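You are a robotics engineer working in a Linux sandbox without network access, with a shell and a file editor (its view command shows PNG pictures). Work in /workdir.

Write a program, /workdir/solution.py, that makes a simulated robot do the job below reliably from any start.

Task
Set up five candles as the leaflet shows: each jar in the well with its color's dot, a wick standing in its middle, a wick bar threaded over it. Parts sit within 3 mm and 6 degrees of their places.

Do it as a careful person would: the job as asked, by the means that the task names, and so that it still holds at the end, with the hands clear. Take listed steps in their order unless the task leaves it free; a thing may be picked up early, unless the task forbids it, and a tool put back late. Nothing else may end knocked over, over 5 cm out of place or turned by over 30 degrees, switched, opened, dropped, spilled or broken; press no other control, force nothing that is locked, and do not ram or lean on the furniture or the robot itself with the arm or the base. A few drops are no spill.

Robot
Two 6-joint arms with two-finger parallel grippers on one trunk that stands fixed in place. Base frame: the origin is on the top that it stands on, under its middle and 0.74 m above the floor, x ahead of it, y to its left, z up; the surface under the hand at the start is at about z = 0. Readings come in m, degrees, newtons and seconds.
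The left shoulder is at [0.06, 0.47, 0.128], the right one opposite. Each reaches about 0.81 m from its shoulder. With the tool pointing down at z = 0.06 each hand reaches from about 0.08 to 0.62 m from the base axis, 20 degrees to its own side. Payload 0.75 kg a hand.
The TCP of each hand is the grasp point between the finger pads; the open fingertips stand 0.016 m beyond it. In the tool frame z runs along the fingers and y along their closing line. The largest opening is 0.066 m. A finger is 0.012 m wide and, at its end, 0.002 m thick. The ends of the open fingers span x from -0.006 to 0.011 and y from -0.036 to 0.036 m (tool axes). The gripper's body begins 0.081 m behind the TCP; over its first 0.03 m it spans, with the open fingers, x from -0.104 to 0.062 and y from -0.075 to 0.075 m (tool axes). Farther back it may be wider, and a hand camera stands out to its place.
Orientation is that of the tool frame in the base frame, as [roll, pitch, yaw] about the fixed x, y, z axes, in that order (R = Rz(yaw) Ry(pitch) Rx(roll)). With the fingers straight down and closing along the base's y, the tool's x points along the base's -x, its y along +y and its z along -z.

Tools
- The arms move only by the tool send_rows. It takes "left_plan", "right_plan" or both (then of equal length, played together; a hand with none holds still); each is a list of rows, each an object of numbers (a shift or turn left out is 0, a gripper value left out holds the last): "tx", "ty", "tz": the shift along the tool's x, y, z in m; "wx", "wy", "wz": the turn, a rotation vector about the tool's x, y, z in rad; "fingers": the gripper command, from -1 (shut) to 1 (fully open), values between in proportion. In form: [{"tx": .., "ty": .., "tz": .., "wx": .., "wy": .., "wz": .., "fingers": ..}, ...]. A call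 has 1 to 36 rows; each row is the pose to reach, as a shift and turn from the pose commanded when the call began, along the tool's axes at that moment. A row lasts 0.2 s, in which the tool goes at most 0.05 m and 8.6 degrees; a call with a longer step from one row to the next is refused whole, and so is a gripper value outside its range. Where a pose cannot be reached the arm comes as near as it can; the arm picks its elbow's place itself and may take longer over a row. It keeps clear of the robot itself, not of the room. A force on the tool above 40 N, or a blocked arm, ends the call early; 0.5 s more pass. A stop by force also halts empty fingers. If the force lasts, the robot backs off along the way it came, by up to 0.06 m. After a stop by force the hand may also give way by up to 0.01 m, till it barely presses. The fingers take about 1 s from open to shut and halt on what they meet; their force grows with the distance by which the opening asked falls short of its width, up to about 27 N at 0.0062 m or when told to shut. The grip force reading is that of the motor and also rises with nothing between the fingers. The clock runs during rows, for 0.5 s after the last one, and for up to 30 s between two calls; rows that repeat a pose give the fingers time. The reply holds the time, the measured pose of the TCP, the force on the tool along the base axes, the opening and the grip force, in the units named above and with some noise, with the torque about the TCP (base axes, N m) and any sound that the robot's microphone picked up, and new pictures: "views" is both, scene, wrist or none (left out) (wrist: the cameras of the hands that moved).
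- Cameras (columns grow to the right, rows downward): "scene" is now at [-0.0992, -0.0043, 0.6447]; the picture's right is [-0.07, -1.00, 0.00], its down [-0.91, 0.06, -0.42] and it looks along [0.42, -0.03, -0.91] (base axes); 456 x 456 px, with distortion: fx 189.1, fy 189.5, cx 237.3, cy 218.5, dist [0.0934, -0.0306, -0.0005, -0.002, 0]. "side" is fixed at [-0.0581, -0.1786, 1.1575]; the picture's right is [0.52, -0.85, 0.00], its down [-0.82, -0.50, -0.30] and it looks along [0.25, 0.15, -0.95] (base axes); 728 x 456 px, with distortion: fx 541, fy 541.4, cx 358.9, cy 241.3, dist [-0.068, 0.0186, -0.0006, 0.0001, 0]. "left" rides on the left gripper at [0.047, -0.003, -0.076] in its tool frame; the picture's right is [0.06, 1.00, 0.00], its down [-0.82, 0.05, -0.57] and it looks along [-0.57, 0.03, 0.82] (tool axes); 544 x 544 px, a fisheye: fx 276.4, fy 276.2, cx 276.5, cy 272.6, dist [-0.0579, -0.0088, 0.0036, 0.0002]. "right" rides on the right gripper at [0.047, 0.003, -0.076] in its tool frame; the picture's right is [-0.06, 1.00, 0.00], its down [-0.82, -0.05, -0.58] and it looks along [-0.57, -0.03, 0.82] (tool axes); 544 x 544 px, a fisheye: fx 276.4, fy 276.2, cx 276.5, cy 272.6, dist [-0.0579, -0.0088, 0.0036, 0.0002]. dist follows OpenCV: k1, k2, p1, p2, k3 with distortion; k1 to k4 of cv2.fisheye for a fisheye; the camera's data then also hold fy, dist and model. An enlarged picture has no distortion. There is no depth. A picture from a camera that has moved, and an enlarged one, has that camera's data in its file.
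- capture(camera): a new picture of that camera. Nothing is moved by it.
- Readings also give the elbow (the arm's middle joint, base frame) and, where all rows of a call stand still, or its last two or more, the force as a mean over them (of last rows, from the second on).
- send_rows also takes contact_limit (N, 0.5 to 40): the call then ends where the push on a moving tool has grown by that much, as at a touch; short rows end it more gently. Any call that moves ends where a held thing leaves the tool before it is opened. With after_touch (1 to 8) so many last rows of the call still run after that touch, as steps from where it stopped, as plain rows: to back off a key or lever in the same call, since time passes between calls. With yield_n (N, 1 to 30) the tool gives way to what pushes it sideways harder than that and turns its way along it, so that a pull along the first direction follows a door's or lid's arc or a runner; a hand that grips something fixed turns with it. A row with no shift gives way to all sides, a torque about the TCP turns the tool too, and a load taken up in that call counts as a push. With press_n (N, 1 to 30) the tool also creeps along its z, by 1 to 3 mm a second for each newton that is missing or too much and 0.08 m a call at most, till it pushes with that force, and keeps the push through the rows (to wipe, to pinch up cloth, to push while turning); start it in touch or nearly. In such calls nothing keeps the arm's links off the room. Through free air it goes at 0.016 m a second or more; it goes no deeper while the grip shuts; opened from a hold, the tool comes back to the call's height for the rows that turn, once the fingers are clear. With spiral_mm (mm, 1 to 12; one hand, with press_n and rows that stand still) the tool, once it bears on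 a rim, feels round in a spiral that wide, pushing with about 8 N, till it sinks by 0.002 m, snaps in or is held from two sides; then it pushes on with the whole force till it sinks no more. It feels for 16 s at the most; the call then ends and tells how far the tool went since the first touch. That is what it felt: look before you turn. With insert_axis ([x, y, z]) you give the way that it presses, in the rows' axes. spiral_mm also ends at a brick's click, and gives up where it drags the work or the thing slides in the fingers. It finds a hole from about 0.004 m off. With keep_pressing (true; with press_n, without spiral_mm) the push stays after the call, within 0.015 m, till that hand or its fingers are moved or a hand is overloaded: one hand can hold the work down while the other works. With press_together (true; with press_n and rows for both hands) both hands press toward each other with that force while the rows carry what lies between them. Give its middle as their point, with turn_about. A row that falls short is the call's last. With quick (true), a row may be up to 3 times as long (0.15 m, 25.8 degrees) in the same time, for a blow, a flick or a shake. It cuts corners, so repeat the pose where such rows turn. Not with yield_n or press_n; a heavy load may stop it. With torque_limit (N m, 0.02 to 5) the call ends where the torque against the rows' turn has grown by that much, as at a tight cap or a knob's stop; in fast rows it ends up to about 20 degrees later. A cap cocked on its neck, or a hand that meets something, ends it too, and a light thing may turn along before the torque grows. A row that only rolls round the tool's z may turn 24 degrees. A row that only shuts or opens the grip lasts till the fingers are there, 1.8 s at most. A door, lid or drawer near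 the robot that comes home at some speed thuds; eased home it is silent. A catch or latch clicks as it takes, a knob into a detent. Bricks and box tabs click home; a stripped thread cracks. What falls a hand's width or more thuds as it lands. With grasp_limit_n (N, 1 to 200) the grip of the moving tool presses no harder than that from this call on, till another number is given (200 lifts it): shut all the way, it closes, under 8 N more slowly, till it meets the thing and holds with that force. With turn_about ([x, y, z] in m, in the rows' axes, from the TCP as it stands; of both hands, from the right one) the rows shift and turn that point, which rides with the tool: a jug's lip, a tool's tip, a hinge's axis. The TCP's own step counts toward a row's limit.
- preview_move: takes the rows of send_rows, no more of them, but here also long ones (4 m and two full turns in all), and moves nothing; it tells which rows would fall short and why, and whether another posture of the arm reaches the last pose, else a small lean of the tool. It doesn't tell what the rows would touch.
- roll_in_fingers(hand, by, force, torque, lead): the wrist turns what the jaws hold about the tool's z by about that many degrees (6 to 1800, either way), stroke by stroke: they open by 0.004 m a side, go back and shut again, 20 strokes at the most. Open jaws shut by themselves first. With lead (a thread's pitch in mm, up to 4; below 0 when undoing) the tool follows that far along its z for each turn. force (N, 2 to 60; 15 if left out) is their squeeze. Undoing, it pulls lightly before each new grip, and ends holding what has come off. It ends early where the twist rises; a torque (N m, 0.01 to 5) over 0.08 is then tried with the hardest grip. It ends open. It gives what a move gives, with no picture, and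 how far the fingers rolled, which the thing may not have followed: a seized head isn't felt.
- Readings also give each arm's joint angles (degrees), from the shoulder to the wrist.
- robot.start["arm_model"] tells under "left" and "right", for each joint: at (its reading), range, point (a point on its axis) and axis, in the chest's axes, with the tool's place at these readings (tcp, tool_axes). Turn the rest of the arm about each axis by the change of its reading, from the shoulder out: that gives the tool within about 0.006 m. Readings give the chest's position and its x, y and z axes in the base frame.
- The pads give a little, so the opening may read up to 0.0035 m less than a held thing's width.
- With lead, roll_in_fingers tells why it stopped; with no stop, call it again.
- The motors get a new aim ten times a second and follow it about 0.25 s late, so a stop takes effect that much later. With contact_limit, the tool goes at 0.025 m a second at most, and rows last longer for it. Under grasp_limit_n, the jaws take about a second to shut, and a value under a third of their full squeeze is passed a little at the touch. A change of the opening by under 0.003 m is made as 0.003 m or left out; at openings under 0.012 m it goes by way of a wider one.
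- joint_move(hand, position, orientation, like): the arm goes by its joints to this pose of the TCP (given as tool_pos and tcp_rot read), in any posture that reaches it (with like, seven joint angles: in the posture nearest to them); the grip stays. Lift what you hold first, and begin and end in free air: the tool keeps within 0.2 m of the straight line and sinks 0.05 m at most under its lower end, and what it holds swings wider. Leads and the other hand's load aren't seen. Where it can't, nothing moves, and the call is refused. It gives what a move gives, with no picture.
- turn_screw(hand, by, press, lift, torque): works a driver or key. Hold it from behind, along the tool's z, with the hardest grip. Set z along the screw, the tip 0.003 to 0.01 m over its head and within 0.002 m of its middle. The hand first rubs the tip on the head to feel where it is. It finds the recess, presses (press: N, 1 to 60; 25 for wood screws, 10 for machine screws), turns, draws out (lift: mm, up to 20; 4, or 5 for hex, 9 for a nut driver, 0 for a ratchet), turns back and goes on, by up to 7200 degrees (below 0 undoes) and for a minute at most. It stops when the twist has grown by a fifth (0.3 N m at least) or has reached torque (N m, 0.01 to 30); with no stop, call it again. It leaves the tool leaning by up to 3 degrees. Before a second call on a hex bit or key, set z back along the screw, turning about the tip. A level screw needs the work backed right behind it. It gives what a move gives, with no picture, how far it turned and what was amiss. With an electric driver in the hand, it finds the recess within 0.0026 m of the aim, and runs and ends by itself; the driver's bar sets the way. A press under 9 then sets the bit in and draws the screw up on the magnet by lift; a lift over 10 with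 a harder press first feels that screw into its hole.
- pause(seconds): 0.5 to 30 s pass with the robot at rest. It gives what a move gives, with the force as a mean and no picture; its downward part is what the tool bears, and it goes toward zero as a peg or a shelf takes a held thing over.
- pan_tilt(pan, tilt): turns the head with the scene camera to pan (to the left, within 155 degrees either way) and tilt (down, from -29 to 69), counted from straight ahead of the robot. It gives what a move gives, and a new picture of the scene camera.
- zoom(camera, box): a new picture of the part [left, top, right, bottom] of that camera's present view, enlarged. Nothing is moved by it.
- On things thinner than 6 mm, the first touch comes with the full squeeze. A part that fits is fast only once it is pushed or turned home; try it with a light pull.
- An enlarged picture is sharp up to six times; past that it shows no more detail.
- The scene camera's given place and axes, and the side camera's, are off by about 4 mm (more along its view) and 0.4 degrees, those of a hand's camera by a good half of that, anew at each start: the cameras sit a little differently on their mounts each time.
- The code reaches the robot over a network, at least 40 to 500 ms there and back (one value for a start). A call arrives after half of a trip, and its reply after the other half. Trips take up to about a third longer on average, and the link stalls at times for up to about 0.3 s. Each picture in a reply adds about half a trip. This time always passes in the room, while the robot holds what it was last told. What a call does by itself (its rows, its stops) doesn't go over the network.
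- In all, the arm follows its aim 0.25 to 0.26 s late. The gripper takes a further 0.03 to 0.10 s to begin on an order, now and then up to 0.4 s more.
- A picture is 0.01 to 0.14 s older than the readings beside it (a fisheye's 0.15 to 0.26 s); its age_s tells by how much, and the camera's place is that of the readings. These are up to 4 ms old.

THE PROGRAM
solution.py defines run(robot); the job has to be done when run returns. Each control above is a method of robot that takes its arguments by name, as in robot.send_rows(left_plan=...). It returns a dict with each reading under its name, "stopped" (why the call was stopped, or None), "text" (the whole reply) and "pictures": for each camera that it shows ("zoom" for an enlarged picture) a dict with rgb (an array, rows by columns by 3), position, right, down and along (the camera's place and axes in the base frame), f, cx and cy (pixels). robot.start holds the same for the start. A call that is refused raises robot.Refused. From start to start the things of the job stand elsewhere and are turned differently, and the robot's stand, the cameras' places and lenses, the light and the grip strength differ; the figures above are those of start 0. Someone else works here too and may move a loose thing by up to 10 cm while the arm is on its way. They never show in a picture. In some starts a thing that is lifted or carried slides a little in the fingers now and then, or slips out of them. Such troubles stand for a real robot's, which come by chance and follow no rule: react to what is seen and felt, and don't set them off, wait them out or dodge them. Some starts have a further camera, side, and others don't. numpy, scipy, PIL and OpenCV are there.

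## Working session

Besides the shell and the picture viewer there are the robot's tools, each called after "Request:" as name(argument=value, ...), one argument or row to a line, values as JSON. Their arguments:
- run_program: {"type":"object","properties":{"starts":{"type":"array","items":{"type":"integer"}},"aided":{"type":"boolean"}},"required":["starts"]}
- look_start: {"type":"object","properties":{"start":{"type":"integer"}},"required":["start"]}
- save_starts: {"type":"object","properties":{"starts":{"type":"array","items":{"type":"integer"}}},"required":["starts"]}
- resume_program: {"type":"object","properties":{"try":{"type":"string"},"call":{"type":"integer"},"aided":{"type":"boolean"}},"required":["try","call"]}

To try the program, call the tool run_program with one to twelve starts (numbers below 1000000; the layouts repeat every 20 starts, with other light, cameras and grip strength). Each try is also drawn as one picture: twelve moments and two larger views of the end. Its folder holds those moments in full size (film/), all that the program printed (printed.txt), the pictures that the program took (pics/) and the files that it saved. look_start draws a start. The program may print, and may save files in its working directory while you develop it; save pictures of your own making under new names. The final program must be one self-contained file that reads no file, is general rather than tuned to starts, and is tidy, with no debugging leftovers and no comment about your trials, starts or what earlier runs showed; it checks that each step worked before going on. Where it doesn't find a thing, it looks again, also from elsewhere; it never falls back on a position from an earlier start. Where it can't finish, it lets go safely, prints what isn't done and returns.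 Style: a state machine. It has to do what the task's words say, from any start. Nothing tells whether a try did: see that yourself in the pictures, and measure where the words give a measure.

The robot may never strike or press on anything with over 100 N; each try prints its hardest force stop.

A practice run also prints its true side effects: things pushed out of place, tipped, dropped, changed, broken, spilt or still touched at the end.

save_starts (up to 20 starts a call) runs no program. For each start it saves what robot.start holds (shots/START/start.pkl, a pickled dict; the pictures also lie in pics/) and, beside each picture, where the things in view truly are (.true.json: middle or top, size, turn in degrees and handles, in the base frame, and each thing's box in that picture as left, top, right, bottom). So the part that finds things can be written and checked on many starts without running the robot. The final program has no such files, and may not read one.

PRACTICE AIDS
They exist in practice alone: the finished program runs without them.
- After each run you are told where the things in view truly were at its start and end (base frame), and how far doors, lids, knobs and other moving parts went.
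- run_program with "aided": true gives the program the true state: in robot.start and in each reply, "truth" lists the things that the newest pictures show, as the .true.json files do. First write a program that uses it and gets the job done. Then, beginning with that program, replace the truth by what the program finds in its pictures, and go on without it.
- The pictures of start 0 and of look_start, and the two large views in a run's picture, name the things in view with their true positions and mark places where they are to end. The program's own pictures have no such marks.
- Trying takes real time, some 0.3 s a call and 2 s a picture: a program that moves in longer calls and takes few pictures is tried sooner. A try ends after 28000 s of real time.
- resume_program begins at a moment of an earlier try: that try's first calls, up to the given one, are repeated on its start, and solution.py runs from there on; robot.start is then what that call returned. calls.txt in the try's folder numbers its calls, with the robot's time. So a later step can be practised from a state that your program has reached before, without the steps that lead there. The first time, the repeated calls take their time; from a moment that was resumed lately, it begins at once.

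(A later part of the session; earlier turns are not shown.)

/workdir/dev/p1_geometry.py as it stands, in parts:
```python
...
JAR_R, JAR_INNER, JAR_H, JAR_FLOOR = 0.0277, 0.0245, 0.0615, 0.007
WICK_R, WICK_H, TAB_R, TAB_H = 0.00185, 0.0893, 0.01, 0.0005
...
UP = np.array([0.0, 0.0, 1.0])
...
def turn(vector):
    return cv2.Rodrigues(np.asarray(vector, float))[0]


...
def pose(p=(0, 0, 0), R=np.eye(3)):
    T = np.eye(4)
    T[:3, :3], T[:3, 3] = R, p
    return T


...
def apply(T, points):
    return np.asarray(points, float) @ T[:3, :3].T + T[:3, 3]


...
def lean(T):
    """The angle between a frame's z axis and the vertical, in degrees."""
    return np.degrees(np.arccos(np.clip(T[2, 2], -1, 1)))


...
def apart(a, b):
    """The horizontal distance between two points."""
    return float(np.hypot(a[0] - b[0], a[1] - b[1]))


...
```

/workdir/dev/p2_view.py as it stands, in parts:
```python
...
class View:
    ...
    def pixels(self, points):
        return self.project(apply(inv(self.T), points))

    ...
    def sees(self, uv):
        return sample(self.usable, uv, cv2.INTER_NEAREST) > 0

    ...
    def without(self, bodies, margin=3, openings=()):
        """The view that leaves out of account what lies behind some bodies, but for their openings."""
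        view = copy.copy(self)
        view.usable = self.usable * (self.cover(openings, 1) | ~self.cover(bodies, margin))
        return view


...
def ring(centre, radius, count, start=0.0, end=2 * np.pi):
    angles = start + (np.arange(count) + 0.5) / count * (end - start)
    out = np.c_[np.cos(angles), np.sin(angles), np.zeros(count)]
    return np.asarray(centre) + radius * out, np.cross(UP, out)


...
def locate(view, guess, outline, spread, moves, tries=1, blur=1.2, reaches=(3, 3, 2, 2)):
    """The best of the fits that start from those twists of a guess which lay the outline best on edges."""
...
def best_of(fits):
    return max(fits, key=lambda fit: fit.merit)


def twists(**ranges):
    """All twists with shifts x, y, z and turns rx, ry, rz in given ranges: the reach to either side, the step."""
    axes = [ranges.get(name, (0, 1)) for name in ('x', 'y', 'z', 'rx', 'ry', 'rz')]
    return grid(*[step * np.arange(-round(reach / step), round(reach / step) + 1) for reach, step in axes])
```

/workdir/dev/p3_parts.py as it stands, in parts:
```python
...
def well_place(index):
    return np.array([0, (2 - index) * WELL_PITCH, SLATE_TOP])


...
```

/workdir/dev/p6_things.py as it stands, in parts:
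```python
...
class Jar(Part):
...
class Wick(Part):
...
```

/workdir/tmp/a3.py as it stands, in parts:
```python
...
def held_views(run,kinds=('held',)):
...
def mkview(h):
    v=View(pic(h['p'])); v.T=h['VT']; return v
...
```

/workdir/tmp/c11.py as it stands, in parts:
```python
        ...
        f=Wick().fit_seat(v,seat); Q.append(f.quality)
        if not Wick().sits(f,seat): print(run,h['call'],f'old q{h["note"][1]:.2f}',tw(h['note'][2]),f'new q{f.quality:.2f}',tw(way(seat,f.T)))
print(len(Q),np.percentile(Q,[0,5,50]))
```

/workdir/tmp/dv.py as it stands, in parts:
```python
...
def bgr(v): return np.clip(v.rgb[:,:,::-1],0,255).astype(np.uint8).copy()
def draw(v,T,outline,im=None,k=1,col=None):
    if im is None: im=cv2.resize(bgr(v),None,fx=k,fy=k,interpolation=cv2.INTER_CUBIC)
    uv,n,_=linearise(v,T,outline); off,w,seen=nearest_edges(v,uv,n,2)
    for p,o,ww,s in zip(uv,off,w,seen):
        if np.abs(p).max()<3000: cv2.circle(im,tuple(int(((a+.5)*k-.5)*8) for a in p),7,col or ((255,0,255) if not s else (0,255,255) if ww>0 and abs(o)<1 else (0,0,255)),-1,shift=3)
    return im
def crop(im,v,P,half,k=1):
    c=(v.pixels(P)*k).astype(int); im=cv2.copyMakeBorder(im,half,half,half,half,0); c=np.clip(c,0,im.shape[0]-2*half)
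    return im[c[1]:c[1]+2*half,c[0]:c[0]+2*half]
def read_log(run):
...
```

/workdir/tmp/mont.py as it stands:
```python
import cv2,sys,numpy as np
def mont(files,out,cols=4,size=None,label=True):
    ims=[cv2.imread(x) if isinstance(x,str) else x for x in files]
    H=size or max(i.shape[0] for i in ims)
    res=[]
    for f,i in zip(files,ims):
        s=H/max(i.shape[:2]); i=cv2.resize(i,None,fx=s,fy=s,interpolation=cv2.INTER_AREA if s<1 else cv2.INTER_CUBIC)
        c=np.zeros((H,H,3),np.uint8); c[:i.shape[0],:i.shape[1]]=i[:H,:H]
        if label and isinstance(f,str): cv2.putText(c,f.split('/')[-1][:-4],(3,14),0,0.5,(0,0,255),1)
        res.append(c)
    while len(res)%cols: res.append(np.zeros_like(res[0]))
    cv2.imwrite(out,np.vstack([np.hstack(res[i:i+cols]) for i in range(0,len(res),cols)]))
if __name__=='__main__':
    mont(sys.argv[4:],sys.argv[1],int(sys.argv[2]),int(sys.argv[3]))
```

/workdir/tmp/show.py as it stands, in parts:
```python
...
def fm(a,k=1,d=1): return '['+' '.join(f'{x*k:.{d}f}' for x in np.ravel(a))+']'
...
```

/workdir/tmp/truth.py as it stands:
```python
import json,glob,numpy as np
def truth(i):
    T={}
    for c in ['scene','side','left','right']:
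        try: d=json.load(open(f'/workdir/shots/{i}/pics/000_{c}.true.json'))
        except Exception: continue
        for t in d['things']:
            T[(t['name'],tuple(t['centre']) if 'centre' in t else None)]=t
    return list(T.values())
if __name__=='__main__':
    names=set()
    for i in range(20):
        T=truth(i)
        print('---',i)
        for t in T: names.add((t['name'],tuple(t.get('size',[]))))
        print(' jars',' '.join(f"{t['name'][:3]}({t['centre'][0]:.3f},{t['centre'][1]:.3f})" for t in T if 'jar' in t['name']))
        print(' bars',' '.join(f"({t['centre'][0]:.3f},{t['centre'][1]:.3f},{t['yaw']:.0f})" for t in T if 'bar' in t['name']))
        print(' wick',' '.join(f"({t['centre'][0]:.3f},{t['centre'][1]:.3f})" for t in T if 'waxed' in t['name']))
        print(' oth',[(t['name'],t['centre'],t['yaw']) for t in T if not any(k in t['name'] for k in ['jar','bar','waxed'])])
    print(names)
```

```bash
cd /workdir/tmp && python3 show.py 037_start73 380 1200 state,tip,check,lose,gripped | grep -vE "'(choose|lift|carry|release|take|approach)'" | cut -c1-130 | head -150
```

```text
384 state ('put_down', 'bar', 'left', 0)
392 check p422 q0.73 [-0.7 -2.4 1.1][-13.6 20.6 0.3]
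395 check p425 q0.97 [5.8 8.9 -0.3][-0.6 -0.8 0.3]
398 check p428 q0.76 [-0.1 -2.1 2.3][-25.4 1.5 0.3]
402 check p432 q0.81 [0.6 -2.5 3.1][11.9 18.9 0.3]
406 check p436 q0.91 [0.1 -2.2 -0.0][-0.3 -0.4 0.3]
412 lose p442 bar [469.4 -174.3 -0.3] lean0.0 yaw114 -> bar[336.2 206.0 -0.3] lean0.0 yaw5 missing1
413 state ('survey', 'bar', 'right', 1)
418 state ('calibrate', 'bar', 'right', 1)
418 state ('scan', 'bar', 'right', 1)
432 gripped 15.1
436 state ('thread_bar', 'bar', 'right', 1)
438 tip p468 0.9545 [-0.4 0.6 -0.1] [266.2 -24.3 15.6] lean0.2 yaw0
443 state ('seat_bar', 'bar', 'right', 1)
447 state ('seat_bar', 'bar', 'right', 1)
456 state ('check', 'bar', 'right', 1)
457 check p487 q0.91 [-1.2 0.7 0.2][-0.0 0.0 -0.2]
470 gripped 15.3
475 state ('put_down', 'bar', 'left', 2)
491 gripped 15.1
495 state ('thread_bar', 'bar', 'right', 2)
497 tip p527 1 [0.3 -0.0 0.2] [266.5 -107.2 15.9] lean0.1 yaw0
502 state ('seat_bar', 'bar', 'right', 2)
508 state ('check', 'bar', 'right', 2)
509 check p539 q0.95 [-0.6 -1.0 0.1][-0.0 0.3 -0.1]
521 gripped 15.3
525 state ('put_down', 'bar', 'left', 3)
542 gripped 15.3
547 state ('thread_bar', 'bar', 'right', 3)
549 tip p579 0.9841 [0.8 0.7 0.2] [266.6 -188.4 15.9] lean0.2 yaw0
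565 state ('seat_bar', 'bar', 'right', 3)
572 state ('check', 'bar', 'right', 3)
573 check p603 q0.95 [-0.7 -0.2 0.4][-0.0 0.3 0.1]
585 gripped 15.1
590 state ('put_down', 'bar', 'left', 4)
607 gripped 15.1
612 state ('thread_bar', 'bar', 'right', 4)
614 tip p644 0.9677 [0.1 -0.1 -0.0] [265.2 -271.1 15.7] lean0.1 yaw0
619 state ('seat_bar', 'bar', 'right', 4)
625 state ('check', 'bar', 'right', 4)
626 check p656 q0.89 [1.2 -0.0 -0.1][-0.0 0.1 -0.0]
634 gripped 15.3
638 state ('thread_bar', 'bar', 'right', 0)
640 tip p670 0.5152 [-2.8 2.0 -1.0] [264.2 59.5 14.7] lean0.4 yaw-0
642 tip p672 0.4032 [0.9 -1.9 1.6] [267.2 54.8 17.3] lean0.4 yaw0
642 state ('recover', 'bar', 'right', 0)
648 state ('put_down', 'bar', 'right', 0)
661 check p691 q0.68 [-0.9 0.3 6.2][25.7 4.2 0.3]
664 check p694 q0.91 [0.1 -2.0 0.2][-0.3 -0.0 0.3]
672 gripped 15.3
678 state ('thread_bar', 'bar', 'left', 0)
680 tip p710 0.6061 [1.6 -1.0 1.7] [267.0 54.7 17.4] lean1.2 yaw0
682 tip p712 0.5909 [0.1 -0.7 0.2] [267.4 55.1 15.9] lean0.7 yaw0
682 state ('recover', 'bar', 'left', 0)
688 state ('put_down', 'bar', 'left', 0)
696 check p726 q0.69 [-0.1 -2.1 2.6][-25.7 0.2 0.3]
700 check p730 q0.76 [-0.0 -1.7 2.0][-24.3 -4.3 0.3]
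702 check p732 q0.63 [9.4 3.8 4.4][-13.4 -25.8 0.3]
706 check p736 q0.70 [2.5 -13.5 8.9][-36.2 -12.9 0.3]
710 check p740 q1.00 [-0.7 -1.3 2.2][-20.5 -12.9 0.3]
714 check p744 q0.83 [8.8 -7.0 4.2][-29.4 -2.8 0.3]
717 check p747 q0.64 [0.8 -12.7 4.9][-19.3 -23.8 0.3]
720 check p750 q0.68 [-3.0 2.7 0.5][16.0 -15.4 0.3]
724 check p754 q0.75 [1.1 -1.5 1.7][-14.8 18.4 0.3]
728 check p758 q0.87 [-0.8 -2.7 1.2][0.3 -0.7 0.3]
731 check p761 q0.75 [0.1 -2.3 2.4][-25.2 -4.5 0.3]
735 check p765 q0.85 [-2.7 -0.0 3.1][9.7 24.3 0.3]
739 check p769 q0.91 [0.0 -2.1 0.3][-0.4 0.2 0.3]
746 gripped 15.3
750 state ('thread_bar', 'bar', 'left', 0)
752 tip p782 0.6364 [0.7 -1.9 0.6] [266.9 54.7 16.3] lean0.4 yaw0
759 state ('seat_bar', 'bar', 'left', 0)
764 state ('check', 'bar', 'left', 0)
765 check p795 q0.99 [1.1 -1.1 -0.9][0.0 0.4 0.0]
772 gripped 18.5
772 state ('recover', 'bar', 'left', 0)
774 state ('survey', 'bar', 'left', 0)
780 state ('calibrate', 'bar', 'left', 0)
780 state ('scan', 'bar', 'left', 0)
790 gripped 18.3
790 state ('recover', 'bar', 'right', 0)
792 state ('survey', 'bar', 'right', 0)
798 state ('calibrate', 'bar', 'right', 0)
798 state ('scan', 'bar', 'right', 0)
809 gripped 18.2
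814 state ('put_down', 'bar', 'right', 0)
826 check p856 q0.70 [0.3 0.9 -0.8][-1.1 -0.3 0.3]
832 lose p862 bar [101.4 -110.4 0.3] lean0.0 yaw83 ->  missing1
833 state ('survey', 'bar', 'right', 0)
839 state ('calibrate', 'bar', 'right', 0)
839 state ('scan', 'bar', 'right', 0)
850 gripped 15.1
855 state ('thread_bar', 'bar', 'right', 0)
857 tip p887 0.3939 [1.4 0.1 0.2] [268.0 57.1 15.9] lean0.2 yaw-0
859 tip p889 0.4231 [0.8 0.3 0.2] [267.6 57.1 15.9] lean0.0 yaw-0
859 state ('recover', 'bar', 'right', 0)
865 state ('put_down', 'bar', 'right', 0)
877 check p907 q0.70 [0.8 0.9 2.0][-8.5 20.9 0.3]
880 check p910 q0.61 [-15.1 13.0 0.2][-0.1 -0.1 0.3]
880 lose p910 wick [267.6 57.8 17.7] lean22.5 yaw-2 -> bar[400.7 61.6 0.0] lean0.0 yaw57 missing1
881 state ('survey', 'wick', 'left', 0)
886 state ('calibrate', 'wick', 'left', 0)
886 state ('scan', 'wick', 'left', 0)
897 lose p927 wick [423.3 59.9 9.7] lean94.9 yaw-179 -> bar[400.7 61.6 0.0] lean0.0 yaw57 missing1
898 state ('survey', 'wick', 'left', 0)
904 state ('calibrate', 'wick', 'left', 0)
904 state ('scan', 'wick', 'left', 0)
919 check p949 q0.69 [8.5 -5.5 7.3][-15.8 -30.6 0.3]
923 check p953 q0.61 [-0.6 -1.4 -1.6][-15.3 16.8 0.3]
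923 lose p953 wick [275.4 51.4 23.0] lean34.5 yaw5 -> wick[422.9 49.0 9.6] lean94.9 yaw157 missing0
929 lose p959 bar [400.7 61.6 0.0] lean0.0 yaw57 -> wick[409.3 58.3 9.2] lean94.9 yaw161 missing1
929 state ('survey', 'wick', 'left', 0)
934 state ('calibrate', 'wick', 'left', 0)
934 state ('scan', 'wick', 'left', 0)
944 gripped 0.0
944 state ('recover', 'wick', 'left', 0)
946 state ('survey', 'wick', 'left', 0)
951 state ('calibrate', 'wick', 'left', 0)
951 state ('scan', 'wick', 'left', 0)
963 gripped 2.1
970 state ('put_down', 'wick', 'left', 0)
992 gripped 2.4
999 state ('put_down', 'wick', 'right', 0)
1019 gripped 2.1
1023 state ('insert_wick', 'wick', 'left', 0)
1035 state ('check', 'wick', 'left', 0)
1036 check p106 q0.97 [-0.1 0.3 0.2][-0.2 -0.2 0.3]
1050 gripped 15.4
1056 state ('thread_bar', 'bar', 'left', 0)
1058 tip p108 0.8333 [0.1 0.4 -1.0] [267.4 57.0 14.7] lean0.4 yaw-0
1065 state ('thread_bar', 'bar', 'left', 0)
1067 tip p109 0.9242 [0.3 0.1 -0.4] [267.4 56.7 15.3] lean0.2 yaw0
1073 state ('thread_bar', 'bar', 'left', 0)
1075 tip p110 0.9242 [0.3 -0.0 -0.1] [267.4 56.6 15.6] lean0.2 yaw0
1081 state ('thread_bar', 'bar', 'left', 0)
1083 tip p111 0.8788 [0.5 -0.1 -0.3] [267.7 56.6 15.4] lean0.3 yaw0
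1089 state ('thread_bar', 'bar', 'left', 0)
1091 tip p112 0.8788 [0.4 -0.0 -0.3] [267.7 56.6 15.4] lean0.3 yaw0
1098 state ('recover', 'bar', 'left', 0)
1105 state ('put_down', 'bar', 'left', 0)
1119 gripped 15.1
1124 state ('thread_bar', 'bar', 'left', 0)
1126 tip p115 1 [1.0 0.0 0.5] [268.0 56.5 16.2] lean0.3 yaw-0
1153 state ('seat_bar', 'bar', 'left', 0)
1161 state ('check', 'bar', 'left', 0)
1162 check p119 q0.91 [1.4 -0.3 3.4][-0.0 -0.6 -0.1]
1164 check p119 q0.75 [1.6 -0.0 2.1][0.1 -0.1 -0.4]
1164 lose p119 bar [267.4 56.7 65.2] lean0.0 yaw-0 ->  missing1
1165 state ('survey', 'bar', 'left', 0)
1170 state ('calibrate', 'bar', 'left', 0)
```

```bash
cd /workdir/tmp && cat dv.py a3.py | head -80; python3 show.py 037_start73 300 412 state,tip,check,lose,gripped,foot,down,jar,near | grep -vE "'(choose|lift|carry|release|take)'" | cut -c1-130 | head -70
```

```text
import sys,json,glob,pickle,time
src=''.join(open(f).read() for f in sorted(glob.glob('/workdir/dev/p[1-9]_*.py')))
exec(compile(src,'prog','exec'))
from mont import mont
from truth import truth
np.set_printoptions(precision=2,suppress=True,linewidth=200)
def load(f):
    f=f[:-4] if f.endswith('.png') else f
    p=json.load(open(f+'.json')); p['rgb']=cv2.imread(f+'.png')[:,:,::-1].copy(); return p
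def bgr(v): return np.clip(v.rgb[:,:,::-1],0,255).astype(np.uint8).copy()
def draw(v,T,outline,im=None,k=1,col=None):
    if im is None: im=cv2.resize(bgr(v),None,fx=k,fy=k,interpolation=cv2.INTER_CUBIC)
    uv,n,_=linearise(v,T,outline); off,w,seen=nearest_edges(v,uv,n,2)
    for p,o,ww,s in zip(uv,off,w,seen):
        if np.abs(p).max()<3000: cv2.circle(im,tuple(int(((a+.5)*k-.5)*8) for a in p),7,col or ((255,0,255) if not s else (0,255,255) if ww>0 and abs(o)<1 else (0,0,255)),-1,shift=3)
    return im
def crop(im,v,P,half,k=1):
    c=(v.pixels(P)*k).astype(int); im=cv2.copyMakeBorder(im,half,half,half,half,0); c=np.clip(c,0,im.shape[0]-2*half)
    return im[c[1]:c[1]+2*half,c[0]:c[0]+2*half]
def read_log(run):
    run=sorted(glob.glob(f'/workdir/runs/{run}*'),key=len)[0]
    log=pickle.load(open(run+'/log.pkl','rb')); files=[f for f in sorted(glob.glob(run+'/pics/*.png'),key=lambda f:int(f.split('/')[-1].split('_')[0])) if '/000_' not in f]
    for n,k,r in log[1:]:
        if isinstance(r,dict):
            for c,p in r['pictures'].items():
                f=files.pop(0) if files else None; p['file']=f
                assert f is None or f.endswith(c+'.png'),(f,c)
    return log
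def pic(p): return p if 'rgb' in p else {**p,'rgb':cv2.imread(p['file'])[:,:,::-1].copy()}
class Start:
    def __init__(s,log): s.start=log[0][2]
    def capture(s,camera): return s.start
from show import *
def held_views(run,kinds=('held',)):
    log=read_log(run); c=0; out=[]; tr=None
    for n,k,r in log[1:]:
        if n=='note':
            if r[0]=='state': name=r[2]; side=r[3]; st=r[1]
            if r[0]=='view': VT,mount,op=r[1:4]
            if r[0] in kinds: out.append(dict(call=c,name=name,side=side,state=st,p=p,VT=VT,mount=mount,opening=op,note=r,truth=tr))
            continue
        c+=1
        if isinstance(r,dict) and r['pictures']: p=list(r['pictures'].values())[0]; tr=r.get('truth')
    return out
def mkview(h):
    v=View(pic(h['p'])); v.T=h['VT']; return v
if __name__=='__main__':
    ims=[]
    for h in held_views(sys.argv[1]):
        if h['call'] in map(int,sys.argv[2:]):
            v=mkview(h); o={'wick':wick_outline,'bar':bar_outline}.get(h['name'],jar_outline)
            im=draw(v.tinted() if o is jar_outline else v,h['note'][2],o,im=cv2.resize(bgr(v),None,fx=2,fy=2,interpolation=cv2.INTER_CUBIC),k=2)
            ims.append(im[150:790,230:870])
    mont(ims,'a.png',2,640)
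300 check p330 q0.97 [1.2 0.7 0.3][0.1 0.1 0.3]
301 state ('approach', 'wick', 'right', 4)
303 near p333 q0.86 [-1.2 -1.8 -0.1][-0.0 0.2 -0.0] lean0.2
305 near p335 q0.95 [0.7 -0.1 -0.8][-0.2 0.0 0.0] lean0.2
308 gripped 2.2
312 state ('insert_wick', 'wick', 'right', 4)
313 jar p343 0.8868 [0.3 -0.1 0.0][-0.1 0.4 -0.0]
321 down 0.0 [-0.2 0.1 0.6][-0.4 0.5 0.4] lag[-0.10 0.79 -0.37 0.12 -0.16 -0.23]
321 foot p351 [-0.2 -0.0 8.0]
323 state ('check', 'wick', 'right', 4)
324 check p354 q0.91 [0.2 0.2 0.0][0.2 -0.0 0.3]
325 state ('approach', 'bar', 'left', 0)
329 near p359 q1.00 [-0.8 -0.0 -1.5][0.3 0.2 -0.5] lean0.3
331 near p361 q1.00 [0.3 -0.0 0.3][0.4 0.2 0.0] lean0.5
333 gripped 15.1
337 state ('thread_bar', 'bar', 'left', 0)
339 tip p369 0.65 [-1.7 -2.5 -0.6] [266.7 54.4 15.1] lean1.0 yaw-0
341 tip p371 0.7544 [2.6 6.4 0.2] [270.9 62.2 15.9] lean1.2 yaw0
341 state ('recover', 'bar', 'left', 0)
346 state ('put_down', 'bar', 'left', 0)
352 state ('approach', 'wick', 'left', 0)
354 check p384 q0.74 [0.1 -2.8 -0.6][-24.0 -4.2 0.3]
354 near p384 q0.74 [-1.2 -4.1 -0.6][-23.9 -4.3 -0.0] lean24.3
355 state ('approach', 'wick', 'left', 0)
358 check p388 q0.77 [1.5 -3.1 1.5][6.9 19.9 0.3]
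358 near p388 q0.77 [1.4 -0.4 2.0][30.6 23.9 -3.9] lean21.0
359 state ('approach', 'wick', 'left', 0)
362 check p392 q0.71 [0.0 -1.3 -0.0][-0.9 0.4 0.3]
363 state ('approach', 'bar', 'left', 0)
365 near p395 q1.00 [0.1 -0.0 -2.0][0.3 0.3 0.2] lean0.5
367 near p397 q0.99 [0.0 -0.1 0.1][0.4 0.3 0.0] lean0.5
371 gripped 15.1
375 state ('thread_bar', 'bar', 'left', 0)
377 tip p407 0.5758 [1.3 -2.0 1.2] [266.9 54.6 16.9] lean0.8 yaw-0
379 tip p409 0.5758 [0.7 -0.6 1.0] [267.0 54.9 16.7] lean0.9 yaw-0
379 state ('recover', 'bar', 'left', 0)
384 state ('put_down', 'bar', 'left', 0)
390 state ('approach', 'wick', 'left', 0)
392 check p422 q0.73 [-0.7 -2.4 1.1][-13.6 20.6 0.3]
392 near p422 q0.73 [-0.7 -1.1 1.1][-13.6 20.5 -0.0] lean24.6
393 state ('approach', 'wick', 'left', 0)
395 check p425 q0.97 [5.8 8.9 -0.3][-0.6 -0.8 0.3]
395 near p425 q0.97 [6.5 11.3 -1.5][13.0 -21.3 0.2] lean1.0
396 state ('approach', 'wick', 'left', 0)
398 check p428 q0.76 [-0.1 -2.1 2.3][-25.4 1.5 0.3]
398 near p428 q0.76 [-6.0 -11.0 2.6][-25.4 1.4 0.0] lean25.4
399 state ('approach', 'wick', 'left', 0)
402 check p432 q0.81 [0.6 -2.5 3.1][11.9 18.9 0.3]
402 near p432 q0.81 [0.8 -0.4 0.8][37.0 17.4 -4.4] lean22.4
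403 state ('approach', 'wick', 'left', 0)
406 check p436 q0.91 [0.1 -2.2 -0.0][-0.3 -0.4 0.3]
407 state ('approach', 'bar', 'right', 1)
412 near p442 q0.07 [7.0 6.9 0.1][-0.0 0.0 2.2] lean0.0
412 lose p442 bar [469.4 -174.3 -0.3] lean0.0 yaw114 -> bar[336.2 206.0 -0.3] lean0.0 yaw5 missing1
```

```bash
cd /workdir/tmp && python3 show.py 037_start73 190 245 state,tip,check,lose,gripped,foot,down,jar,near,held,align | grep -vE "'(choose|lift|carry|release|take)'" | cut -c1-130 | head -30; cat > c1.py <<'E'
from a3 import *
run=sys.argv[1]; kinds=tuple(sys.argv[2].split(',')); calls=list(map(int,sys.argv[3:]))
log=read_log(run); slate=[r for n,k,r in log[1:] if n=='note' and r[0]=='survey'][0][1]
ims=[]
for h in held_views(run,kinds):
    if h['call'] in calls:
        v=mkview(h); n=h['note']
        seat=slate@pose((0,well_place(0)[1],Wick.seat))
        T=n[3] if n[0]=='tip' else pose(seat[:3,3]+n[2][:3],turn(n[2][3:])@seat[:3,:3])
        k=4; im=cv2.resize(bgr(v),None,fx=k,fy=k,interpolation=cv2.INTER_CUBIC)
        im=draw(v,T,wick_outline,im=im,k=k)
        im=crop(im,v,seat[:3,3]+0.05*UP,260,k).copy(); cv2.putText(im,str(h['call']),(5,25),0,0.8,(255,255,255),2); ims.append(im)
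mont(ims,'a.png',3,460)
E
python3 c1.py 037_start73 tip,check 339 341 354 377 395 406 640 680 857
```

```text
190 near p218 q0.84 [-0.7 1.0 -0.7][0.6 -0.1 0.0] lean0.6
192 gripped 54.0
194 held p222 q0.88 [-0.3 -1.1 0.8][-0.3 -0.1 0.0] lean0.0 open54.0
196 state ('insert_jar', 'purple jar', 'right', 4)
197 held p225 q0.79 [0.0 -0.1 0.1][-0.1 -0.1 0.0] lean0.1 open54.0
201 held p229 q0.78 [0.0 0.2 0.0][0.2 -0.1 -0.0] lean0.5 open54.0
201 align [-0.1 -0.1 -0.6][-0.5 0.2 0.0]
202 down 0.0 [-0.6 -1.3 4.9][-0.7 1.0 -0.1] lag[0.00 0.01 -0.45 0.13 0.12 -0.06]
204 held p232 q0.85 [-0.3 -0.5 0.2][-0.6 0.2 0.0] lean0.7 open54.0
204 down 1000.0 [-0.0 -0.8 0.1][-0.6 0.4 -0.1] lag[0.07 0.27 0.22 -0.10 -0.87 0.19]
206 state ('check', 'purple jar', 'right', 4)
207 check p236 q0.93 [0.8 -0.5 -0.2][-0.3 -0.3 0.0]
208 state ('approach', 'wick', 'right', 0)
210 near p239 q0.97 [-2.8 3.4 -1.7][0.3 -0.1 -0.0] lean0.3
212 near p241 q0.94 [0.6 0.8 -1.5][-0.0 0.0 -0.0] lean0.0
215 gripped 2.2
217 held p246 q0.88 [-0.3 -0.4 0.4][-0.4 0.1 0.0] lean0.2 open2.2
220 state ('insert_wick', 'wick', 'right', 0)
221 held p250 q0.83 [-0.3 -0.5 1.2][-0.4 0.3 0.0] lean0.4 open2.2
221 jar p250 0.8462 [1.0 -0.6 -0.2][0.1 -0.2 0.0]
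223 held p252 q0.74 [0.2 0.4 0.1][0.3 -0.1 -0.0] lean0.1 open2.2
226 held p255 q0.80 [-0.0 -0.1 0.3][-0.1 0.0 0.0] lean0.5 open2.2
226 align [0.1 0.6 1.3][0.4 -0.2 0.1]
228 held p257 q0.77 [0.2 0.3 -0.4][0.2 -0.2 0.0] lean0.6 open2.2
228 down 0.0 [-0.2 -0.9 1.1][-0.5 0.4 -0.0] lag[0.00 0.16 -0.32 -0.17 -0.23 0.13]
228 foot p257 [-0.2 -0.9 8.0]
230 state ('check', 'wick', 'right', 0)
231 check p261 q0.88 [1.3 1.4 0.3][-0.0 0.5 0.3]
232 state ('approach', 'wick', 'right', 1)
234 near p264 q0.98 [1.0 -0.2 -1.0][0.2 -0.1 -0.0] lean0.3
```

View /workdir/tmp/a.png

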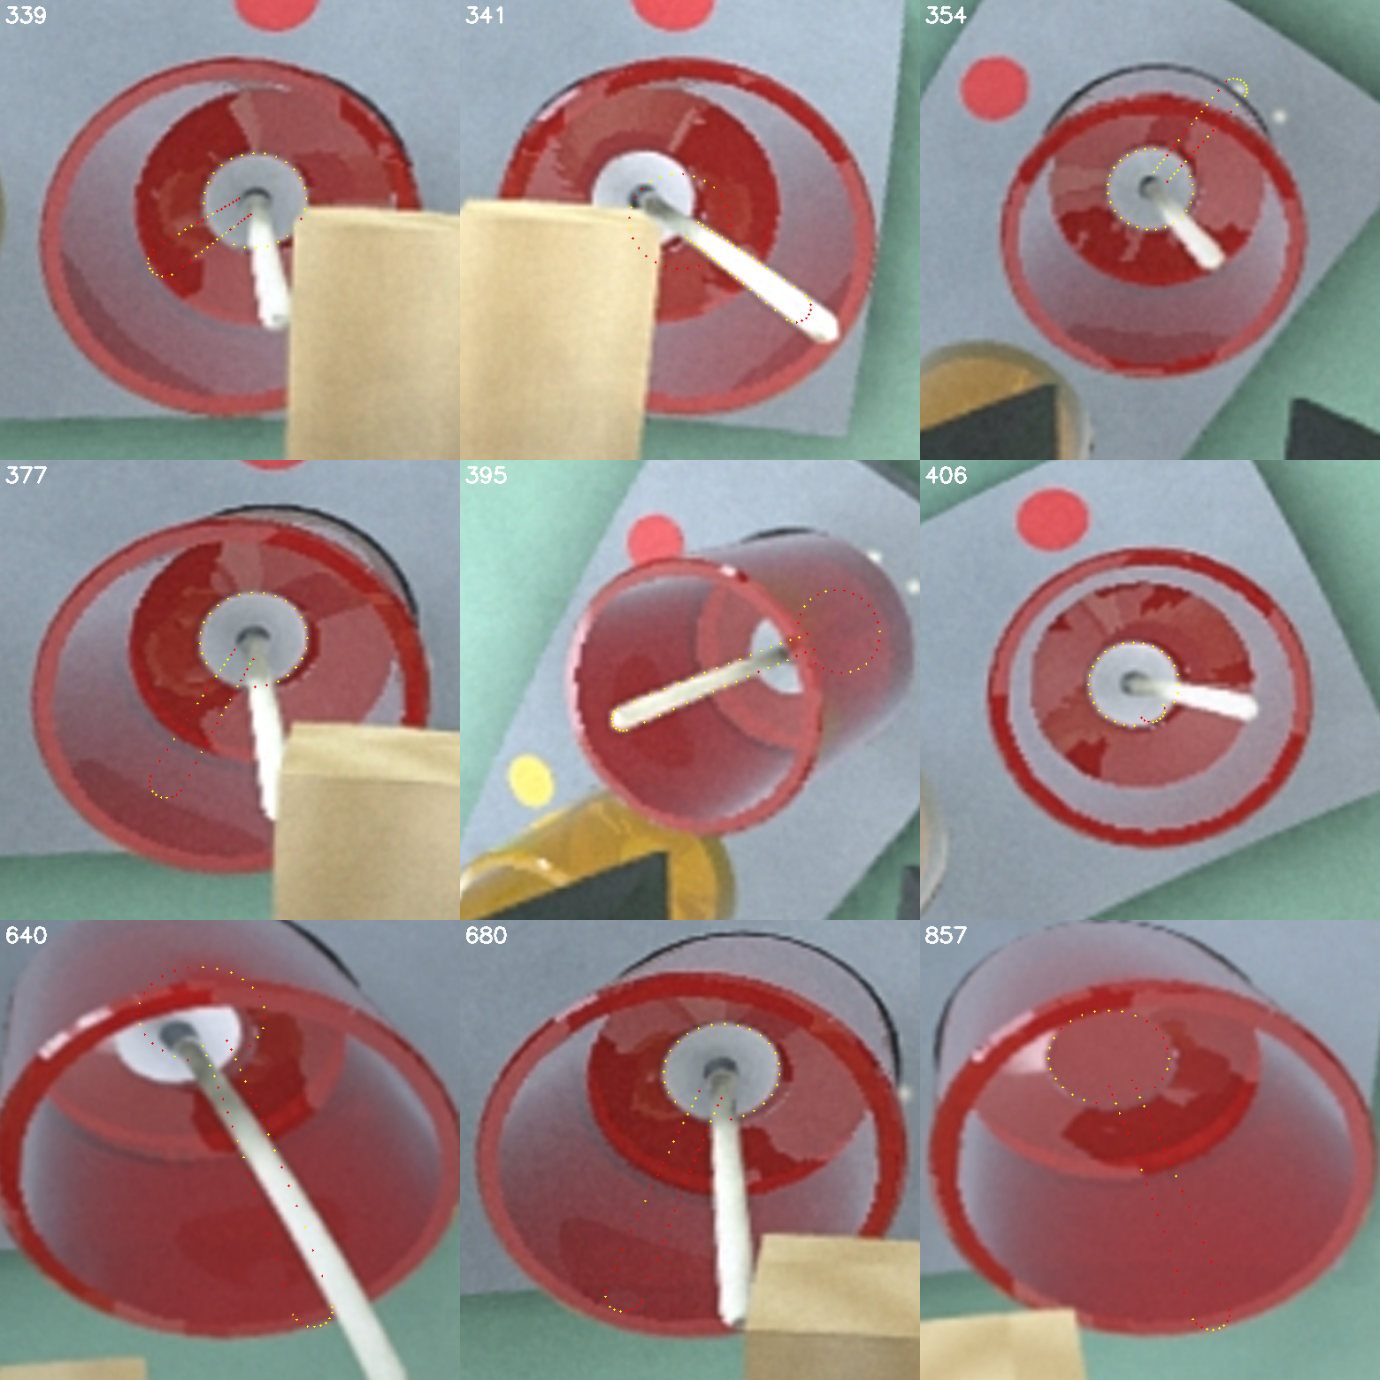

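```bash
cd /workdir/tmp && cat > c2.py <<'E'
from a3 import *
run=sys.argv[1]; well=int(sys.argv[2]); lo,hi=map(int,sys.argv[3:5])
log=read_log(run); slate=[r for n,k,r in log[1:] if n=='note' and r[0]=='survey'][0][1]
seat=slate@pose((0,well_place(well)[1],Wick.seat)); ims=[]
for h in held_views(run,('view',)):
    if lo<=h['call']<=hi:
        v=mkview(h)
        if not v.sees(v.pixels(apply(seat,[[0,0,0.02],[0,0,0.089]]))).all(): continue
        k=3; im=cv2.resize(bgr(v),None,fx=k,fy=k,interpolation=cv2.INTER_CUBIC)
        im=draw(v,seat,wick_outline,im=im,k=k)
        im=crop(im,v,seat[:3,3]+0.05*UP,140,k).copy(); cv2.putText(im,f"{h['call']} {h['state']}",(5,20),0,0.6,(255,255,255),2); ims.append(im)
print(len(ims))
n=int(sys.argv[5]) if len(sys.argv)>5 else 20
mont([ims[i] for i in sorted(set(np.linspace(0,len(ims)-1,n).astype(int)))],'a.png',5,280)
E
python3 c2.py 037_start73 0 229 339
```

```text
31
```

View /workdir/tmp/a.png

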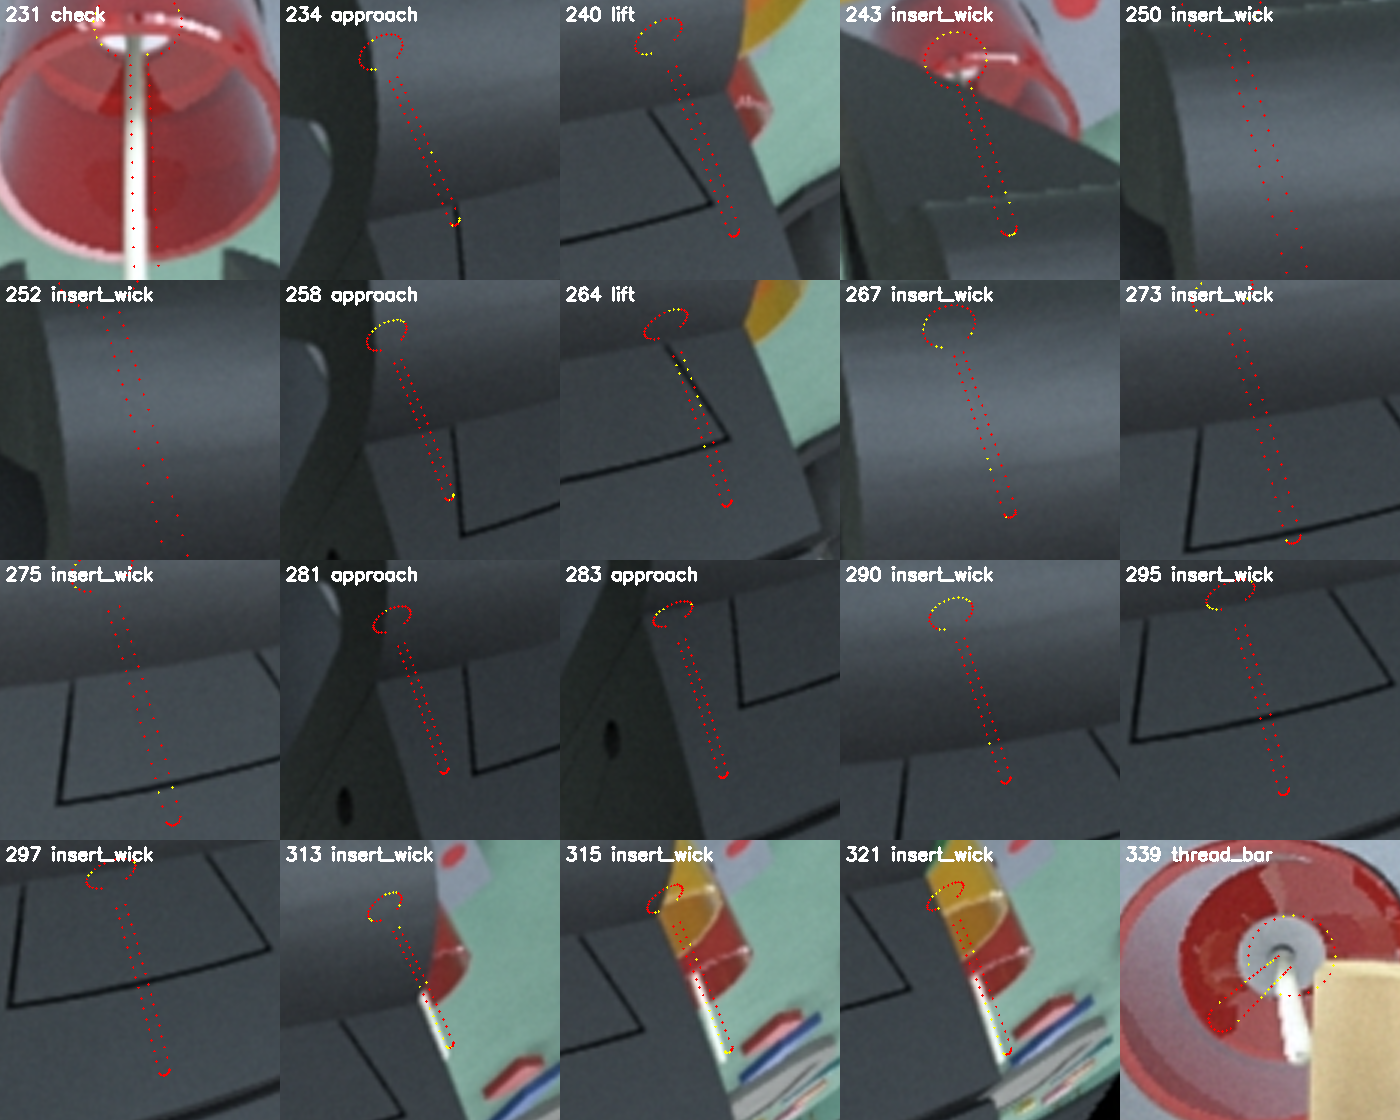

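```bash
cd /workdir/tmp && cat > c3.py <<'E'
from a3 import *
run=sys.argv[1]; well=int(sys.argv[2]); lo,hi=map(int,sys.argv[3:5])
log=read_log(run); slate=[r for n,k,r in log[1:] if n=='note' and r[0]=='survey'][0][1]
seat=slate@pose((0,well_place(well)[1],Wick.seat)); ims=[]; w=Wick()
rim=seat[:3,3]+(JAR_H-JAR_FLOOR)*UP
for h in held_views(run,('tip','check')):
    if lo<=h['call']<=hi and np.linalg.norm(h['VT'][:2,3]-seat[:2,3])<0.13 and (h['note'][0]=='check' and h['name']=='wick' or h['note'][0]=='tip' and apart(h['note'][3][:3,3],seat[:3,3])<0.03):
        v=mkview(h); inside=v.without([Jar.points+rim-JAR_H*UP],1,[ring(rim,JAR_INNER,24)[0]])
        fits=[locate(inside,seat@pose(R=turn([a,b,0])),wick_outline,[0.005,0.005,0.001,0.1,0.1,1e-4],twists(x=(0.004,0.001),y=(0.004,0.001),rx=(0.04,0.02),ry=(0.04,0.02)),2) for a in np.arange(-0.24,0.25,0.08) for b in np.arange(-0.24,0.25,0.08)]
        f=best_of(fits); print(h['call'],h['side'],f'q{f.quality:.2f}','foot',fm(f.place-seat[:3,3],1000),'tip',fm(apply(f.T,WICK_H*UP)-apply(seat,WICK_H*UP),1000),f'lean{lean(f.T):.1f}')
        k=4; im=cv2.resize(bgr(v),None,fx=k,fy=k,interpolation=cv2.INTER_CUBIC)
        im=draw(v,f.T,wick_outline,im=im,k=k)
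        im=crop(im,v,seat[:3,3]+0.055*UP,260,k).copy(); cv2.putText(im,f"{h['call']}",(5,20),0,0.8,(255,255,255),2); ims.append(im)
mont([ims[i] for i in sorted(set(np.linspace(0,len(ims)-1,9).astype(int)))],'a.png',3,460)
E
python3 c3.py 037_start73 0 229 830
```

```text
231 right q0.96 foot [0.1 -1.9 -0.3] tip [-1.6 -9.7 -0.7] lean5.1
255 right q0.55 foot [-3.9 -1.4 -1.0] tip [-18.3 -24.6 -5.3] lean17.8
339 left q0.91 foot [-0.1 -2.4 0.8] tip [9.7 11.1 -0.8] lean10.7
341 left q0.90 foot [0.0 -2.2 0.5] tip [4.5 10.0 -0.5] lean8.3
354 left q1.00 foot [-0.0 -2.4 0.5] tip [4.4 10.2 -0.5] lean8.6
358 left q0.98 foot [0.1 -2.6 0.7] tip [5.0 10.1 -0.3] lean8.7
362 left q1.00 foot [-0.2 -2.2 0.5] tip [4.5 10.2 -0.5] lean8.5
377 left q0.88 foot [0.2 -2.4 0.4] tip [-2.1 8.9 -0.3] lean7.4
379 left q0.97 foot [0.2 -2.1 0.4] tip [4.6 10.4 -0.6] lean8.5
392 left q0.94 foot [0.1 -2.4 0.5] tip [4.6 10.1 -0.5] lean8.6
395 left q0.98 foot [-0.4 -2.3 0.5] tip [4.6 10.2 -0.5] lean8.7
398 left q0.97 foot [-0.1 -2.4 0.5] tip [4.6 10.2 -0.5] lean8.6
402 left q0.98 foot [0.1 -2.7 0.5] tip [4.8 10.0 -0.5] lean8.7
406 left q0.97 foot [0.1 -2.2 0.4] tip [4.7 10.2 -0.6] lean8.5
640 right q0.92 foot [1.4 -1.3 0.4] tip [5.7 10.7 -0.5] lean8.2
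642 right q0.94 foot [1.0 -2.1 0.3] tip [-3.4 9.9 -0.7] lean8.3
661 left q0.91 foot [0.1 -2.3 0.4] tip [4.4 10.0 -0.6] lean8.4
664 left q0.95 foot [0.0 -2.2 0.7] tip [8.1 14.8 -1.3] lean12.1
680 left q0.97 foot [0.3 -2.4 0.4] tip [-1.6 9.6 -0.4] lean7.8
682 left q1.00 foot [0.3 -2.0 0.7] tip [4.8 10.2 -0.3] lean8.4
696 left q0.97 foot [0.2 -2.3 0.4] tip [4.6 10.1 -0.5] lean8.5
700 left q0.96 foot [0.1 -2.6 0.5] tip [8.8 5.7 -0.3] lean7.7
702 left q0.91 foot [0.1 -2.3 0.5] tip [-6.8 18.4 -2.2] lean14.1
706 left q0.96 foot [0.2 -2.1 0.6] tip [-4.3 18.4 -1.9] lean13.6
714 left q0.91 foot [0.3 -2.9 0.6] tip [4.5 10.3 -0.5] lean8.9
717 left q1.00 foot [-0.7 -1.6 0.4] tip [5.2 9.4 -0.5] lean8.0
720 left q1.00 foot [3.4 -5.2 1.1] tip [5.2 9.8 -0.2] lean9.7
724 left q1.00 foot [0.6 -2.0 0.3] tip [5.2 10.4 -0.7] lean8.5
728 left q1.00 foot [-0.2 -2.4 0.5] tip [4.4 10.0 -0.5] lean8.5
731 left q0.91 foot [0.1 -2.4 0.5] tip [4.7 10.0 -0.5] lean8.5
735 left q0.94 foot [0.1 -2.4 0.7] tip [-1.2 15.2 -1.1] lean11.4
739 left q1.00 foot [-0.1 -2.3 0.5] tip [4.7 10.1 -0.5] lean8.5
752 left q0.92 foot [0.1 -2.3 0.5] tip [4.6 10.0 -0.5] lean8.4
826 left q0.77 foot [0.5 0.4 0.1] tip [4.7 15.0 -1.2] lean9.8
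```

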